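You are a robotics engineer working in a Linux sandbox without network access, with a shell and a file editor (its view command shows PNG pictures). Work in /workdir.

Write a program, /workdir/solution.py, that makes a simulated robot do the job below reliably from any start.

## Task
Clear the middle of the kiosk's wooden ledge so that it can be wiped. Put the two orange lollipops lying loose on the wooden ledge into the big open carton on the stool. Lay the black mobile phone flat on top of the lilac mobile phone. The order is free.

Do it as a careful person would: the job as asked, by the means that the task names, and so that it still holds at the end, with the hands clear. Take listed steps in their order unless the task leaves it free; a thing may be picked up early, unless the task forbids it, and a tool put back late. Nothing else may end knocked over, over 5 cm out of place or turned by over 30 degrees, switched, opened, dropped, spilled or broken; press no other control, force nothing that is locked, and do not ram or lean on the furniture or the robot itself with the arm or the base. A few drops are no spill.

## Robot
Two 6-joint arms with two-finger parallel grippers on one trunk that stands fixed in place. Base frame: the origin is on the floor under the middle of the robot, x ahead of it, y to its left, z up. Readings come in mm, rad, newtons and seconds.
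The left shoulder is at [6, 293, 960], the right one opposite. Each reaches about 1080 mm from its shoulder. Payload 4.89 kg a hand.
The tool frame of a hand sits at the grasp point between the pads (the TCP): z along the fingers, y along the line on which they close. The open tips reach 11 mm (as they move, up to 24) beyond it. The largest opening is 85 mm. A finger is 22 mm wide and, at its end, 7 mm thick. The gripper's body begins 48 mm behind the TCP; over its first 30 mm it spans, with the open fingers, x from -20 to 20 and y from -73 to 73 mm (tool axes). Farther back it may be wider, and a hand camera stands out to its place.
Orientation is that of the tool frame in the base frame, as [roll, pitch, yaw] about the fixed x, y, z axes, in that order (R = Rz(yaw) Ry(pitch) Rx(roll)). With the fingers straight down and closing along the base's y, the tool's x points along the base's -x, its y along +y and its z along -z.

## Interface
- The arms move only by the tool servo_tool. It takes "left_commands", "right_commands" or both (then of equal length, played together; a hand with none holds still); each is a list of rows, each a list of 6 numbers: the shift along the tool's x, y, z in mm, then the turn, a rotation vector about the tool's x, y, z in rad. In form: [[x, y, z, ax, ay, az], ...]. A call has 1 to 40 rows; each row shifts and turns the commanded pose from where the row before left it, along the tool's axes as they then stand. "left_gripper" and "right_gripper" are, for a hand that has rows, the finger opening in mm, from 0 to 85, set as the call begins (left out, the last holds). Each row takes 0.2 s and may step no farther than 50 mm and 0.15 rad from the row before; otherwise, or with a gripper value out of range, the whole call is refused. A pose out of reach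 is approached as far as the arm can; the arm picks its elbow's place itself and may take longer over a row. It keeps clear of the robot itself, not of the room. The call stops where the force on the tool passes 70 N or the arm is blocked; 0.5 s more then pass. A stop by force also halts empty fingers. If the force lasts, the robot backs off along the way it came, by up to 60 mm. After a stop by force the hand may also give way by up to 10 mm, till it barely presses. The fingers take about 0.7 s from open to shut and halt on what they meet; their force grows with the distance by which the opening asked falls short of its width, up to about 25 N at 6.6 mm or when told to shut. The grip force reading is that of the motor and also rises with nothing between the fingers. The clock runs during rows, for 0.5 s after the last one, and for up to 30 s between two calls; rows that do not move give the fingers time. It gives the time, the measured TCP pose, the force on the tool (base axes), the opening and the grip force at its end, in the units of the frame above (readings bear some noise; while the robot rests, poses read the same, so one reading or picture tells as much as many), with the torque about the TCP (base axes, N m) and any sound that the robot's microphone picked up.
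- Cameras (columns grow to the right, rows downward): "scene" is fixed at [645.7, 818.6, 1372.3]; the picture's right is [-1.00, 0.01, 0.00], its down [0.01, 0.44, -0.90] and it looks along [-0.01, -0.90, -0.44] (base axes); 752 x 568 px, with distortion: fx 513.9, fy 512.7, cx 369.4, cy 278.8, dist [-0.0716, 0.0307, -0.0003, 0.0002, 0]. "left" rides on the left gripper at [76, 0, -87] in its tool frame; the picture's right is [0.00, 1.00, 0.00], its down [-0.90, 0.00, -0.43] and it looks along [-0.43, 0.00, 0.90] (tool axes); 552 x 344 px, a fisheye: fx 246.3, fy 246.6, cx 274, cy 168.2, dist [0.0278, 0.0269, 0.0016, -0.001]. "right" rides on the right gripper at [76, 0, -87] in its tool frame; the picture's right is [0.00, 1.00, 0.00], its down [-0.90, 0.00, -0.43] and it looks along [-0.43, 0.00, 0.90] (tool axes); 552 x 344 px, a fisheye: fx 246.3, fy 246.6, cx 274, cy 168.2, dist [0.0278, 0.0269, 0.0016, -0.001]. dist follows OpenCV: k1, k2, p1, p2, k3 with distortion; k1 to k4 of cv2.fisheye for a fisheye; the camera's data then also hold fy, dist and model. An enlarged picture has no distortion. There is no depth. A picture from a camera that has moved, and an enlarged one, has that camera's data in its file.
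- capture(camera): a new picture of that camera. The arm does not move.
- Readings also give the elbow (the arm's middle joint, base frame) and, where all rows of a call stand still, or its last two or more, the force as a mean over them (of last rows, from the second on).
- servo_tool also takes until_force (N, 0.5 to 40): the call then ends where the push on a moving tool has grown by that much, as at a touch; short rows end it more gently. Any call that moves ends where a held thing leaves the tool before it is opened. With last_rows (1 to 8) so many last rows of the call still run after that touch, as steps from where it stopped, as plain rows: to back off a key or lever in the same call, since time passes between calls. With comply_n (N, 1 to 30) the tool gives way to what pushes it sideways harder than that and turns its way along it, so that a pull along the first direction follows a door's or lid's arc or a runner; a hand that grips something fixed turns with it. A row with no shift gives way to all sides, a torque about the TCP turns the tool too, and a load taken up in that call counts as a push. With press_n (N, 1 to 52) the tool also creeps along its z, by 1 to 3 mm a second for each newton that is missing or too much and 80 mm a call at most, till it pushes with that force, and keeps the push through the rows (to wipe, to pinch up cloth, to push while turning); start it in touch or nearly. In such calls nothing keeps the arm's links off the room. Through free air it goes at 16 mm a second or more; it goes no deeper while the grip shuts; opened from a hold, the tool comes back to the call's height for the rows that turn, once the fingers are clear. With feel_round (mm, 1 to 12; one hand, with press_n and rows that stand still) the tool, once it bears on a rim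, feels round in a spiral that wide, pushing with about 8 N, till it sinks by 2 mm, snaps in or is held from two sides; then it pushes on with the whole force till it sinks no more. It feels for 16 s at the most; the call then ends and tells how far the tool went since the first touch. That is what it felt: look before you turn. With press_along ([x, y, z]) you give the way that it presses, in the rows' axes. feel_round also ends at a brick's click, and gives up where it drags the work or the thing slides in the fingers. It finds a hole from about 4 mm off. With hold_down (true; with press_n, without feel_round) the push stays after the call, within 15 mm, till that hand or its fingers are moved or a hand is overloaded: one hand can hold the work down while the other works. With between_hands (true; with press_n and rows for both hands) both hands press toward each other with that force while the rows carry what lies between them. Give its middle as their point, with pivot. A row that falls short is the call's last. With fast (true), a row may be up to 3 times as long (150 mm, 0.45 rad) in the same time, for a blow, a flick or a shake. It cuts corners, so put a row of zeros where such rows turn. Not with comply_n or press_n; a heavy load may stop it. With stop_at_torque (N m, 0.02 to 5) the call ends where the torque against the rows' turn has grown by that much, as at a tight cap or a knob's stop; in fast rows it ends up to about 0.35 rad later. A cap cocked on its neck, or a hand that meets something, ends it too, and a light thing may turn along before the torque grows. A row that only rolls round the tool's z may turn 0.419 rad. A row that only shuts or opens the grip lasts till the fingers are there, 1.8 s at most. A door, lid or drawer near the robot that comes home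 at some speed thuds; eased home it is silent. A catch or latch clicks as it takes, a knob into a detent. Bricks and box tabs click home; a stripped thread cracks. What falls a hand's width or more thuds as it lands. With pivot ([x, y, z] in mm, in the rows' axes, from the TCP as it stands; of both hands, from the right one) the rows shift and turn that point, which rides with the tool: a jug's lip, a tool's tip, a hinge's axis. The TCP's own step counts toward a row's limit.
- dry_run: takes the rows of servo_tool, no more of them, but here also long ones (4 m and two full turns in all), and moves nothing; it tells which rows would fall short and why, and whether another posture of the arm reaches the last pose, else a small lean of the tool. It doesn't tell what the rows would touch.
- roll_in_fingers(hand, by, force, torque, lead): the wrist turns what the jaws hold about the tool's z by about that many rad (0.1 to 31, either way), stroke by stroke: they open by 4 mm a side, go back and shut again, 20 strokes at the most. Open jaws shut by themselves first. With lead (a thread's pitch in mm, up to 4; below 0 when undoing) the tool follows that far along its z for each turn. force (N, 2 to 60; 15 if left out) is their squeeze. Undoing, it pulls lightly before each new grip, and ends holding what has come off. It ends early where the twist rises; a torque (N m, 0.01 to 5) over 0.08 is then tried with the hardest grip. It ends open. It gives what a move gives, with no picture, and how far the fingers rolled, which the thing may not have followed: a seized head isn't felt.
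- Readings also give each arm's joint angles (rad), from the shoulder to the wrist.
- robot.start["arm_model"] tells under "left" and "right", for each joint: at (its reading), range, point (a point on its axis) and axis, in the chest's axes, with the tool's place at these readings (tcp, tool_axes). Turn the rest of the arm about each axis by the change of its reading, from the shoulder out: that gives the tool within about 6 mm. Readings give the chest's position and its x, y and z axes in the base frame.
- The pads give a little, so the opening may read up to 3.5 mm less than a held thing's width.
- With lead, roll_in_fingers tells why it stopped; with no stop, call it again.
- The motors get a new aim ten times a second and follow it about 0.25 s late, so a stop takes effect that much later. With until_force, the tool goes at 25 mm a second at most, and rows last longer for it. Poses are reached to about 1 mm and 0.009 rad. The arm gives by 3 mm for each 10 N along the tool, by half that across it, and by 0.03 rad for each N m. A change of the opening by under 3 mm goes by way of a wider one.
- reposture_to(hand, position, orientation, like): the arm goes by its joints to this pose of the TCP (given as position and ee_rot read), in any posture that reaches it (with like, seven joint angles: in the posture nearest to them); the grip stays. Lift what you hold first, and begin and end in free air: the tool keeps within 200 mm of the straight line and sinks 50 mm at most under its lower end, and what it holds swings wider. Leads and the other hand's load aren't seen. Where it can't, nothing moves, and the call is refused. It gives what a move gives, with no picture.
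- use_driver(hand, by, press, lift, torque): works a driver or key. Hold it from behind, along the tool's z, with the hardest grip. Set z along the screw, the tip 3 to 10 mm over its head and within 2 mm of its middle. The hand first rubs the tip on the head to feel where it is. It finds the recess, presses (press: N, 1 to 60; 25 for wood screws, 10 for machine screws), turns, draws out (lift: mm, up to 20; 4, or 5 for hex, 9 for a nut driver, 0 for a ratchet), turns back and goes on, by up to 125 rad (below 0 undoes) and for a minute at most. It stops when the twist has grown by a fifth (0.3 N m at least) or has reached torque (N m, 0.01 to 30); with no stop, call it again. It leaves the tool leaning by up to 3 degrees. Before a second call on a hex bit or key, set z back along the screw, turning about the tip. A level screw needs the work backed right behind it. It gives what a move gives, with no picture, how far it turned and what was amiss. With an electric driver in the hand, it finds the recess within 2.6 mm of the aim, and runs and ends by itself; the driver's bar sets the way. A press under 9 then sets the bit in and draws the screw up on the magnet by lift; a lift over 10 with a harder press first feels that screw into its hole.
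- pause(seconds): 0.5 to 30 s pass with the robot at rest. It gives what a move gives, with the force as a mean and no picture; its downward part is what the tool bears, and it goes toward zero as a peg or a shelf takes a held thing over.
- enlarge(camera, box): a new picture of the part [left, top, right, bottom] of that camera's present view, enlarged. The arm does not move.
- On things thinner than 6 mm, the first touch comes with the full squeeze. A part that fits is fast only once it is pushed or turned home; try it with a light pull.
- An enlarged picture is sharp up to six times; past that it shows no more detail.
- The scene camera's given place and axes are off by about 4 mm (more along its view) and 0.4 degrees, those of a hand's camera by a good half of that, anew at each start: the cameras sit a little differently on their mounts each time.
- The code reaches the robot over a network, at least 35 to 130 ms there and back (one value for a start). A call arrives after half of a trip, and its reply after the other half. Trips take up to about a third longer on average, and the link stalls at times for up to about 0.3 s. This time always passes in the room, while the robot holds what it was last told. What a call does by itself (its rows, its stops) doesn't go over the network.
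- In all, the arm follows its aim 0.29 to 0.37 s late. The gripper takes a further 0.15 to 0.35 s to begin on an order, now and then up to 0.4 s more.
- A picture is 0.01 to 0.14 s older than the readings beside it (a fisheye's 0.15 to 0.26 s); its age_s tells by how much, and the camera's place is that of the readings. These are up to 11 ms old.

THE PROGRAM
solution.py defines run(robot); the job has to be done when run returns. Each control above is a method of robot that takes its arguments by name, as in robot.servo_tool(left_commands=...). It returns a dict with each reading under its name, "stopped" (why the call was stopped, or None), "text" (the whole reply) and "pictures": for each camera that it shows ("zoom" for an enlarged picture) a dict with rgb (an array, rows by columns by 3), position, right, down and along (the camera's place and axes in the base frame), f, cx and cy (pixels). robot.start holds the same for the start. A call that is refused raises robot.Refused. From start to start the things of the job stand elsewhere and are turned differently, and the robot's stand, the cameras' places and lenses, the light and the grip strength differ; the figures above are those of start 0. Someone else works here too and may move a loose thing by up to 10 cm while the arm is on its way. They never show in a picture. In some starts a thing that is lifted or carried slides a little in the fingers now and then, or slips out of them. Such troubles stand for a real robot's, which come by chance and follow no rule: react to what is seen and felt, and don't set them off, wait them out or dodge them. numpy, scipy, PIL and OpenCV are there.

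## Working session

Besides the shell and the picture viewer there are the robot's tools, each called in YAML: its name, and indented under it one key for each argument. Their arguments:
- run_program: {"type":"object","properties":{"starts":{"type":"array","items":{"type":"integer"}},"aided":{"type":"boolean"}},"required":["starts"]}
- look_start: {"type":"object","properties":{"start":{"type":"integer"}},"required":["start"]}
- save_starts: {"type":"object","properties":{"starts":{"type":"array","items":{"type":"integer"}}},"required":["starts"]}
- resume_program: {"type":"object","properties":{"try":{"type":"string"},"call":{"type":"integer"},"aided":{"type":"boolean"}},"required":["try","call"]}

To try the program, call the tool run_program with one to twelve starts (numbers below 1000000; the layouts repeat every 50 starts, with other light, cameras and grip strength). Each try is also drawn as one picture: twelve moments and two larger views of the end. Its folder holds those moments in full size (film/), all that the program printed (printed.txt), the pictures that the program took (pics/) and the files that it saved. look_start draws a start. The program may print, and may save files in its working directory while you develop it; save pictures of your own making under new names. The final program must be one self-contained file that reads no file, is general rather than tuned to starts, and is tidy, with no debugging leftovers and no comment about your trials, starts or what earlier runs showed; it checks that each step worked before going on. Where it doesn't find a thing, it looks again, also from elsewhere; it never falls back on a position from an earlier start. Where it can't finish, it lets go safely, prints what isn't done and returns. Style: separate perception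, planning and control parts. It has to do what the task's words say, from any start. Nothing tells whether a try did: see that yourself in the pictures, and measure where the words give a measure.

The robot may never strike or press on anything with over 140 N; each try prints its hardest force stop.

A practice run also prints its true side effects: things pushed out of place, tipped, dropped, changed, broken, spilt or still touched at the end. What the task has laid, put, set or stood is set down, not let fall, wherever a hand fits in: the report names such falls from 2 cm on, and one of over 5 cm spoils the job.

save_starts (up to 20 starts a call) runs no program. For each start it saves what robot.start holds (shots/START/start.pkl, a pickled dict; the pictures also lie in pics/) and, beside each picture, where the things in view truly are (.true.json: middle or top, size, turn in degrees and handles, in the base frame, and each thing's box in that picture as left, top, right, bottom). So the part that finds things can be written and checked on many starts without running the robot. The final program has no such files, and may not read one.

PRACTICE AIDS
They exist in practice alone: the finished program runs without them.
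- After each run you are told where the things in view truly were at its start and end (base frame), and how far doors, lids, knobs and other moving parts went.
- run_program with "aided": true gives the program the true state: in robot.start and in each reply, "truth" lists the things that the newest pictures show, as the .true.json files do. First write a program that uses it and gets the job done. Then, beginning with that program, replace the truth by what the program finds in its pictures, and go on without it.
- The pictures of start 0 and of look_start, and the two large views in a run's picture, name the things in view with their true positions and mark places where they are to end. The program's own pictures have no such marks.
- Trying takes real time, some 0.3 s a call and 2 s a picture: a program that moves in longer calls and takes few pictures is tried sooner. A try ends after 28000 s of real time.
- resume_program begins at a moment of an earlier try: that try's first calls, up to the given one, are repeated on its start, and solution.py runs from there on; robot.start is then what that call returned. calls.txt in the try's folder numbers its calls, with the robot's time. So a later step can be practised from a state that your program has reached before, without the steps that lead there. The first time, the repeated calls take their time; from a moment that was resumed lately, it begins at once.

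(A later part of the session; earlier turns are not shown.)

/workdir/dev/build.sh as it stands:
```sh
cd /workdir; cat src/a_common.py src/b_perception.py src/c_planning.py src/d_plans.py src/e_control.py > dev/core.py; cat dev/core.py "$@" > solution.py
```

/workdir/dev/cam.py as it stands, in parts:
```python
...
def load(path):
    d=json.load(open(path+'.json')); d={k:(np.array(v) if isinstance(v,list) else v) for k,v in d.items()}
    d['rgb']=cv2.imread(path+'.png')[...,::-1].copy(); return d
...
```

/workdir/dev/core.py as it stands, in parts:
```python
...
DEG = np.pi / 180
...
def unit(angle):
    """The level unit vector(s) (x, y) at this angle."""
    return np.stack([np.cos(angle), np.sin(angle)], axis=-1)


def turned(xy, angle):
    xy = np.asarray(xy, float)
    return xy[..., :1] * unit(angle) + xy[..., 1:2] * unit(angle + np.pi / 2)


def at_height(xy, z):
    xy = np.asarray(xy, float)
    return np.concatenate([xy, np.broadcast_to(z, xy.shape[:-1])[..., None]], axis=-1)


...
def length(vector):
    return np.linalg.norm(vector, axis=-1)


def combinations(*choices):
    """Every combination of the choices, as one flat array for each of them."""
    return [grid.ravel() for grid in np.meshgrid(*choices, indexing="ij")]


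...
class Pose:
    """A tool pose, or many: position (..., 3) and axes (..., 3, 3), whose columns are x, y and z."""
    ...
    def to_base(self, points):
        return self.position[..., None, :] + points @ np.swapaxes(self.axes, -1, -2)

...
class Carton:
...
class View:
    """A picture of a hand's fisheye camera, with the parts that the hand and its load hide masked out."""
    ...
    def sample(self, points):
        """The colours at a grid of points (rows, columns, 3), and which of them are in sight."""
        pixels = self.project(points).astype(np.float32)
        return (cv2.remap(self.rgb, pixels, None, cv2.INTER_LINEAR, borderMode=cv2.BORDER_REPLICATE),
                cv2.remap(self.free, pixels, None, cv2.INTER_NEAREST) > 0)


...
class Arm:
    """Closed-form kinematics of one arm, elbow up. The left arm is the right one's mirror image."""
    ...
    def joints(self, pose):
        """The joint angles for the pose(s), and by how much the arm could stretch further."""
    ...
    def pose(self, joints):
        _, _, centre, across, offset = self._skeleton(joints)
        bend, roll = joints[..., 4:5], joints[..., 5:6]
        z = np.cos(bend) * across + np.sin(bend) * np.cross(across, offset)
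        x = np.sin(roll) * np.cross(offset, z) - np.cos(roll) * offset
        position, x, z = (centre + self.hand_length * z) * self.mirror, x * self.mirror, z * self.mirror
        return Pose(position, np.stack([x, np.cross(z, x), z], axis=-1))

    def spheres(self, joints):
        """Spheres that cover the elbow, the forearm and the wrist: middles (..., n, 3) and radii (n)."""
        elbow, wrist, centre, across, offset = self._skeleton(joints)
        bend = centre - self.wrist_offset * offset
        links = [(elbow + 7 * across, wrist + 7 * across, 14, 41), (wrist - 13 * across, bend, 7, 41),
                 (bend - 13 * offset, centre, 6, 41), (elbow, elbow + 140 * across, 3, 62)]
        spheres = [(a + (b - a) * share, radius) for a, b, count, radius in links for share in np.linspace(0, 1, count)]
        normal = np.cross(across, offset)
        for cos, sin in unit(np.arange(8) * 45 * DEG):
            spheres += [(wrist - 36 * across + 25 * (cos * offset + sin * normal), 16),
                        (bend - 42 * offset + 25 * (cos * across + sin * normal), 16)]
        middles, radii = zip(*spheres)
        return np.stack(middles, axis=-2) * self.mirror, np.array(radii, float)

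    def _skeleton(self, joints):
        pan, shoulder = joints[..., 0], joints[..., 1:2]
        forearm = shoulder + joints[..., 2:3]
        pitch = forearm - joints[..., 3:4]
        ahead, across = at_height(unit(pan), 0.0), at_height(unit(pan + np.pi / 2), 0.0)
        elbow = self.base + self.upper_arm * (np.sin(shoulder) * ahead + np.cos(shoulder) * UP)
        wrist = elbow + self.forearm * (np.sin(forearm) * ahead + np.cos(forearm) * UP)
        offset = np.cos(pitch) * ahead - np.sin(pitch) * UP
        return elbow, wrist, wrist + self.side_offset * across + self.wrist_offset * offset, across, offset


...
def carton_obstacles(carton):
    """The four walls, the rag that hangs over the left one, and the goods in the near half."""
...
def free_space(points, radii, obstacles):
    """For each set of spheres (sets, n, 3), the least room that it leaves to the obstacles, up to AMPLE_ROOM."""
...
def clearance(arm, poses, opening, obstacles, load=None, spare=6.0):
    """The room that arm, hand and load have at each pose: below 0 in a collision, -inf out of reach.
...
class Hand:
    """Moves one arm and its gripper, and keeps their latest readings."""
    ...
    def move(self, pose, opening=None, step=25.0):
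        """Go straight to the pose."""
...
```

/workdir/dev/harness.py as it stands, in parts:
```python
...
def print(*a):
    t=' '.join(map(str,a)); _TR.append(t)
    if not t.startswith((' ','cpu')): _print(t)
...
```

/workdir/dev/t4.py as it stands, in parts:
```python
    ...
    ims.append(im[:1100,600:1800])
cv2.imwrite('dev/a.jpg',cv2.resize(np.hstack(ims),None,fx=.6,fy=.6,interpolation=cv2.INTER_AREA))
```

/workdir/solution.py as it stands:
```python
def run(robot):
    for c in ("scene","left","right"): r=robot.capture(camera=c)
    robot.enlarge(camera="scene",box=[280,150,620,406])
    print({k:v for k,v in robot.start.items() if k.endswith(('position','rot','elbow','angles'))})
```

```bash
cd /workdir; cat dev/core.py > solution.py; cat >> solution.py <<'E'

def run(robot):
    h=Hand(robot,"left")
    def rep(tag):
        r=robot.capture(camera="scene")
        print(tag,h.pose.position,h.force,[(t['name'][:9],t.get('centre',t.get('top')),t.get('yaw'),t.get('tilt')) for t in r['truth'] if t['name'] in('big carton','beige rag')])
    rep('top'); p=h.aim
    for z in (900,820,790,760,745,730,718):
        h.move(Pose(np.array([607.5,93.5,z]),p.axes)); rep(z)
    robot.enlarge(camera="scene",box=[330,190,530,340])
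    robot.enlarge(camera="right",box=[430,0,552,100])
E
```

```text
(no output)
```

resume_program:
  try: "007_start7"
  call: 44
  aided: true

```text
start 7: the program ran to its end; ended at 91 s after 17 calls; force stops 0; side effects: lolly ledge is still touched; big carton is still touched; picture: runs/012_start7/film.png
truly, at the start (base frame, mm): lollipop middle [934.0, 191.0, 939.0], turned -15.0 degrees; big carton top [634.0, 86.0, 684.0], turned -80.0 degrees; lollipop middle [915.0, 148.0, 939.0], turned -30.0 degrees; mobile phone middle [963.0, -43.0, 934.0], turned -159.0 degrees; mobile phone middle [945.0, -195.0, 934.0], turned -90.0 degrees
truly, at the end (base frame, mm): mobile phone middle [963.0, -43.0, 934.0], turned -159.0 degrees; mobile phone middle [945.0, -195.0, 934.0], turned -90.0 degrees; big carton middle [542.0, 96.0, 837.0], turned -80.0 degrees; plastic stool middle [556.0, 37.0, 340.0], turned -80.0 degrees; beige rag middle [701.0, 282.0, 922.0], its own corners [[625.0, 317.0, 806.0], [615.0, 236.0, 904.0], [773.0, 252.0, 879.0], [789.0, 302.0, 844.0]], 24% lying open; napkin pack middle [370.0, -109.0, 753.0], turned -170.0 degrees; chocolate tablet middle [916.0, 92.0, 618.0], turned 0.0 degrees; chocolate tablet middle [916.0, 112.0, 618.0], turned 0.0 degrees; chocolate tablet middle [916.0, 131.0, 618.0], turned 0.0 degrees; biscuit packet middle [916.0, 38.0, 618.0], turned 0.0 degrees; chocolate tablet middle [916.0, 150.0, 618.0], turned 0.0 degrees; biscuit packet middle [916.0, 19.0, 618.0], turned 0.0 degrees; chocolate tablet middle [916.0, 169.0, 618.0], turned 0.0 degrees; Krispelow stock tray middle [916.0, 150.0, 605.0], turned -90.0 degrees; biscuit packet middle [916.0, 0.0, 618.0], turned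 0.0 degrees; chocolate tablet middle [916.0, 188.0, 618.0], turned 0.0 degrees
truly, parts that move: brass door key turns from -35 (shut) to 100 (open) degrees: -0 at the start, -0 to -0 on the way, -0 at the end; steel door key turns from -35 (shut) to 100 (open) degrees: 0 at the start, 0 to 0 on the way, 0 at the end
top [ 606.1   93.1 1057.4] [0.8 0.2 0.2] [('big carto', [634.0, 86.0, 684.0], -80.0, None), ('beige rag', [702.0, 279.0, 923.0], None, None), ('big carto', [542.0, 94.0, 836.0], -80.0, 0)]
900 [610.6  92.3 898.2] [-0.5 -0.1  0. ] [('big carto', [634.0, 86.0, 684.0], -80.0, None), ('big carto', [542.0, 94.0, 836.0], -80.0, 0), ('beige rag', [702.0, 279.0, 923.0], None, None)]
820 [606.9  93.4 818.4] [-0.3  0.4  0.5] [('big carto', [634.0, 86.0, 684.0], -80.0, None), ('big carto', [542.0, 94.0, 836.0], -80.0, 0), ('beige rag', [702.0, 279.0, 923.0], None, None)]
790 [606.4  95.2 789.4] [0.7 0.2 0. ] [('big carto', [634.0, 86.0, 684.0], -80.0, None), ('big carto', [542.0, 94.0, 836.0], -80.0, 0), ('beige rag', [702.0, 279.0, 923.0], None, None)]
760 [607.3  92.3 759.5] [ 0.5 -1.  -0.7] [('big carto', [634.0, 86.0, 684.0], -80.0, None), ('big carto', [542.0, 94.0, 836.0], -80.0, 0), ('beige rag', [702.0, 279.0, 923.0], None, None)]
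745 [608.6  92.9 746.9] [ 0.4 -0.6 -0.2] [('big carto', [634.0, 86.0, 684.0], -80.0, None), ('big carto', [542.0, 94.0, 836.0], -80.0, 0), ('beige rag', [702.0, 279.0, 923.0], None, None)]
730 [607.3  93.7 730.6] [ 0.5 -0.2  0.4] [('big carto', [634.0, 86.0, 684.0], -80.0, None), ('big carto', [542.0, 94.0, 836.0], -80.0, 0), ('beige rag', [702.0, 279.0, 923.0], None, None)]
718 [607.7  93.3 718.4] [ 0.3  0.  -0.5] [('big carto', [634.0, 87.0, 685.0], -80.0, None), ('big carto', [542.0, 96.0, 837.0], -80.0, 0), ('beige rag', [701.0, 282.0, 922.0], None, None)]
```

```bash
cd /workdir; python3 - <<'E'
import re
s=open('src/c_planning.py').read()
a=s.index('    def spheres(self, joints):'); b=s.index('    def _skeleton')
s=s[:a]+'''    def spheres(self, joints):
        """Spheres that cover the arm with its joint housings up to the hand: middles (..., n, 3) and radii (n)."""
        elbow, wrist, centre, across, offset = self._skeleton(joints)
        bend = centre - self.wrist_offset * offset
        under_upper_arm = np.cross(across, elbow - self.base) / self.upper_arm
        under_forearm = np.cross(across, wrist - elbow) / self.forearm
        rows = [(wrist - 13 * across, 41, bend, 41, 7), (bend - 13 * offset, 41, centre, 41, 6),
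                (wrist + 7 * across, 41, elbow + 7 * across, 58, 14),
                (wrist - 36 * across + 25 * under_forearm, 15, elbow + 7 * across, 58, 30)]
        for aside in (105, 140, 175):
            shift = aside * across + 30 * under_upper_arm
            rows.append(((self.base + elbow) / 2 + shift, 32, elbow + shift, 32, 10))
        spheres = [(a + (b - a) * share, thick + (thin - thick) * share)
                   for a, thick, b, thin, count in rows for share in np.linspace(0, 1, count)]
        normal = np.cross(across, offset)
        for cos, sin in unit(np.arange(12) * 30 * DEG):
            spheres += [(wrist - 36 * across + 25 * (cos * offset + sin * normal), 16),
                        (bend - 42 * offset + 25 * (cos * across + sin * normal), 16)]
        middles, radii = zip(*spheres)
        return np.stack(middles, axis=-2) * self.mirror, np.array(radii, float)

'''+s[b:]
open('src/c_planning.py','w').write(s)
E
sh dev/build.sh
cat > dev/t6.py <<'E'
import sys,pickle
exec(open('dev/core.py').read())
st=pickle.load(open('shots/0/start.pkl','rb'))
A=Arm('right',st)
for r,i,pos in (('007_start9',12,(1019.7,20.3,970.9)),('007_start14',12,(1014.6,33.8,975.4))):
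    e=pickle.load(open(f'runs/{r}/log.pkl','rb'))[i]
    print(clearance(A,Pose(np.array(pos),e['axes'])[None],60,carton_obstacles(Carton(np.array([596.,70]),10*DEG)),spare=0)+7)
AMPLE_ROOM=60.
for name in ('left','right'):
  A=Arm(name,st)
  for o in ((-50,0),(0,0),(0,50),(50,0),(50,50)):
    c=Carton(np.array([546.,20])+o,10*DEG); W=carton_obstacles(c)[:5]
    al,ac,fw,sd=combinations(np.arange(-40,201,30.),np.arange(-120,121,6.),np.arange(-40,31,10)*DEG,np.arange(-30,41,10)*DEG)
    z=np.stack([np.tan(fw),np.tan(sd),-np.ones_like(fw)],-1); z/=length(z)[:,None]; y=np.cross(z,[-1.,0,0]); y/=length(y)[:,None]
    P=Pose(at_height(c.centre+turned(np.stack([al,ac],-1),c.yaw),689.)-23*z,np.stack([np.cross(y,z),y,z],-1))
    room=np.zeros(len(P))
    for k in range(0,len(P),500):
        p=P[k:k+500]; m,rad=A.spheres(A.joints(p)[0]); h=np.array([(0,0,zz,40) for zz in range(-120,-270,-20)],float)
        room[k:k+500]=free_space(np.concatenate([m,p.to_base(h[:,:3])],1),np.concatenate([rad,h[:,3]]),W)+7
    print(name,o,' '.join(f'al{a:.0f}:{room[j]:.0f}(ac{ac[j]:.0f},f{fw[j]/DEG:.0f},s{sd[j]/DEG:.0f})' for a in np.unique(al) for j in [np.argmax(np.where(al==a,room,-99))]))
    if name=='left' and o in((50,0),(0,0)):
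        for a in (-10,50):
          print(' along',a,'rows fw',np.unique(fw)/DEG,'cols side',np.unique(sd)/DEG)
          print(np.array([[room[(al==a)&(fw==f)&(sd==s)].max() for s in np.unique(sd)] for f in np.unique(fw)]).round().astype(int))
E
python3 dev/t6.py
```

```text
[5.53417522]
[9.00138381]
left (-50, 0) al-40:14(ac-48,f-10,s10) al-10:12(ac-48,f-10,s10) al20:11(ac-6,f-10,s20) al50:9(ac-60,f0,s10) al80:6(ac-18,f0,s20) al110:3(ac-30,f10,s20) al140:2(ac-78,f10,s10) al170:-3(ac-90,f20,s10) al200:-6(ac-96,f20,s10)
left (0, 0) al-40:11(ac-6,f-10,s20) al-10:9(ac-54,f-10,s10) al20:9(ac-54,f-10,s10) al50:5(ac-18,f0,s20) al80:5(ac-66,f0,s10) al110:-0(ac-24,f0,s20) al140:-3(ac-36,f10,s20) al170:-4(ac-84,f10,s10) al200:-12(ac-102,f20,s10)
 along -10 rows fw [-40. -30. -20. -10.   0.  10.  20.  30.] cols side [-30. -20. -10.   0.  10.  20.  30.  40.]
[[-48 -43 -25 -15 -16 -12 -10  -4]
 [-38 -36 -18  -6  -3   0   2   1]
 [-31 -35  -8   7   9   7   7   3]
 [-25 -34 -15   8   9   9   6   2]
 [-21 -37 -22   7   9   6   4   2]
 [-18 -38 -26   3   7   5   3   2]
 [-16 -37 -29  -2   4   3   1   1]
 [-17 -37 -31  -9  -5  -9  -9  -5]]
 along 50 rows fw [-40. -30. -20. -10.   0.  10.  20.  30.] cols side [-30. -20. -10.   0.  10.  20.  30.  40.]
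[[-62 -51 -42 -33 -30 -28 -25 -22]
 [-59 -49 -32 -20 -18 -17 -16 -11]
 [-38 -37 -31 -10  -9  -6  -5  -1]
 [-36 -38 -17   2   4   5   4  -1]
 [-21 -37 -23   4   5   5   2  -1]
 [-18 -37 -27   1   2   3   1  -4]
 [-16 -37 -31  -8   0  -1  -3  -4]
 [-17 -37 -33 -15  -1  -2  -5  -7]]
left (0, 50) al-40:14(ac-42,f-20,s10) al-10:13(ac-42,f-20,s10) al20:11(ac-6,f-10,s20) al50:10(ac-6,f-10,s20) al80:8(ac-60,f0,s10) al110:6(ac-18,f0,s20) al140:2(ac-78,f10,s10) al170:2(ac-78,f10,s10) al200:-4(ac-90,f20,s10)
left (50, 0) al-40:9(ac-54,f-10,s10) al-10:6(ac-54,f-10,s10) al20:4(ac-66,f0,s10) al50:3(ac-60,f-10,s10) al80:-1(ac-18,f-10,s20) al110:-3(ac-72,f0,s10) al140:-7(ac-78,f0,s10) al170:-14(ac-90,f10,s10) al200:-19(ac120,f-40,s-30)
 along -10 rows fw [-40. -30. -20. -10.   0.  10.  20.  30.] cols side [-30. -20. -10.   0.  10.  20.  30.  40.]
[[-47 -38 -26 -22 -19 -17 -16 -16]
 [-36 -32 -13  -2  -1   0  -4  -5]
 [-31 -34 -12   4   5   4   1  -2]
 [-25 -37 -17   5   6   5   3  -1]
 [-21 -38 -24   4   5   5   2  -1]
 [-18 -37 -27   1   2   3   1  -4]
 [-16 -37 -31  -9   0  -2  -3  -4]
 [-17 -37 -33 -16  -9 -13 -14 -10]]
 along 50 rows fw [-40. -30. -20. -10.   0.  10.  20.  30.] cols side [-30. -20. -10.   0.  10.  20.  30.  40.]
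[[-62 -57 -51 -47 -46 -42 -38 -38]
 [-59 -54 -33 -23 -18 -16 -16 -19]
 [-37 -37 -25  -7  -5  -5  -5  -9]
 [-36 -37 -23   1   3   1  -2  -6]
 [-21 -36 -27   0   1   0  -2  -6]
 [-18 -37 -28  -6  -1  -3  -5  -9]
 [-16 -37 -31 -15  -5  -5  -7 -10]
 [-17 -37 -38 -24  -7  -7 -10 -13]]
left (50, 50) al-40:11(ac-90,f-20,s0) al-10:10(ac-90,f-20,s0) al20:9(ac-54,f-10,s10) al50:9(ac-54,f-10,s10) al80:5(ac-12,f-10,s20) al110:4(ac-66,f0,s10) al140:-0(ac-24,f0,s20) al170:-4(ac-84,f10,s10) al200:-8(ac-84,f10,s10)
right (-50, 0) al-40:15(ac60,f-10,s-10) al-10:15(ac60,f-10,s-10) al20:13(ac54,f0,s-10) al50:12(ac102,f0,s0) al80:9(ac54,f10,s-10) al110:6(ac48,f20,s-10) al140:3(ac-120,f-20,s40) al170:3(ac-120,f-20,s40) al200:3(ac-120,f-20,s40)
right (0, 0) al-40:15(ac60,f-10,s-10) al-10:14(ac60,f-10,s-10) al20:13(ac54,f0,s-10) al50:11(ac102,f0,s0) al80:9(ac54,f10,s-10) al110:4(ac90,f30,s0) al140:3(ac-120,f-20,s40) al170:3(ac-120,f-20,s40) al200:3(ac-120,f-20,s40)
right (0, 50) al-40:12(ac66,f-10,s-10) al-10:10(ac60,f0,s-10) al20:8(ac60,f0,s-10) al50:4(ac108,f0,s0) al80:3(ac60,f10,s-10) al110:3(ac-120,f-20,s40) al140:3(ac-120,f-20,s40) al170:3(ac-120,f-20,s40) al200:3(ac-120,f-20,s40)
right (50, 0) al-40:15(ac18,f-10,s-20) al-10:14(ac66,f-10,s-10) al20:12(ac12,f0,s-20) al50:10(ac102,f0,s0) al80:9(ac54,f10,s-10) al110:3(ac-120,f-20,s40) al140:3(ac-120,f-20,s40) al170:3(ac-120,f-20,s40) al200:3(ac-120,f-20,s40)
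right (50, 50) al-40:10(ac60,f0,s-10) al-10:8(ac60,f0,s-10) al20:5(ac18,f0,s-20) al50:3(ac114,f0,s0) al80:3(ac-120,f-20,s40) al110:3(ac-120,f-20,s40) al140:3(ac-120,f-20,s40) al170:3(ac-120,f-20,s40) al200:3(ac-120,f-20,s40)
```

```bash
cd /workdir; cat > dev/data.py <<'E'
import pickle,glob,json,re,numpy as np
def offset(s):
    t=json.load(open(f'/workdir/shots/{s%50}/pics/000_scene.true.json'))['things']
    return np.array(t[1]['top'][:2])-[634,36]
def looks(pats):
    for pat in pats:
        for f in sorted(glob.glob(f'/workdir/runs/{pat}/log.pkl')):
            s=int(re.search(r'start(\d+)',f)[1])
            for i,e in enumerate(pickle.load(open(f,'rb'))):
                e.update(start=s,i=i,run=f.split('/')[-2],off=offset(s)); yield e
E
cat > dev/t8.py <<'E'
import sys; sys.path.insert(0,'dev'); import data
exec(open('dev/core.py').read())
ims=[]
for e in data.looks(['006*','007*']):
    if e['i']!=1: continue
    v=View(e['picture'],Pose(e['position'],e['axes']),e['opening'])
    x,y=np.meshgrid(np.arange(1070,820,-1.),np.arange(300,-420,-1.),indexing='ij')
    rgb,ok=v.sample(at_height(np.stack([x,y],-1)+e['off'],930.)); rgb[~ok]*=.4
    im=rgb[...,::-1].astype(np.uint8).copy(); cv2.putText(im,e['run'],(3,12),0,.4,(0,255,255)); ims.append(im)
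    def col(p): return np.median(v.sample(at_height(np.array(p)+e['off']+np.mgrid[-5:6,-5:6].T,935.))[0].reshape(-1,3),0).round()
    print(e['run'],'wood',np.median(rgb[40:210,120:600].reshape(-1,3),0).round(),'lilac',col((960,-235)),'paper',col((985,210)),'blue',col((880,-320)))
ims+=[ims[0]*0]*(len(ims)%2)
cv2.imwrite('dev/a.jpg',np.vstack([np.hstack(ims[k:k+2]) for k in range(0,len(ims),2)]))
E
python3 dev/t8.py
```

```text
006_start0 wood [149.  76.  56.] lilac [230. 193. 210.] paper [255. 253. 252.] blue [ 56.  67. 110.]
007_start1 wood [145.  74.  53.] lilac [216. 183. 196.] paper [239. 236. 233.] blue [ 54.  64. 102.]
007_start12 wood [177.  90.  65.] lilac [255. 227. 248.] paper [255. 255. 255.] blue [ 54.  63. 106.]
007_start14 wood [137.  65.  45.] lilac [212. 170. 179.] paper [222. 216. 212.] blue [34. 45. 82.]
007_start2 wood [152.  79.  60.] lilac [239. 207. 231.] paper [250. 250. 255.] blue [ 58.  71. 120.]
007_start3 wood [143.  73.  54.] lilac [210. 182. 198.] paper [233. 234. 235.] blue [ 48.  65. 109.]
007_start4 wood [138.  71.  54.] lilac [205. 176. 197.] paper [234. 230. 232.] blue [48. 59. 99.]
007_start5 wood [156.  78.  56.] lilac [239. 199. 213.] paper [255. 252. 247.] blue [ 51.  63. 107.]
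007_start6 wood [154.  72.  48.] lilac [236. 187. 197.] paper [255. 247. 241.] blue [ 62.  69. 111.]
007_start7 wood [130.  64.  45.] lilac [199. 164. 175.] paper [232. 226. 223.] blue [51. 60. 97.]
007_start9 wood [154.  75.  52.] lilac [238. 196. 207.] paper [255. 254. 254.] blue [38. 54. 98.]
```

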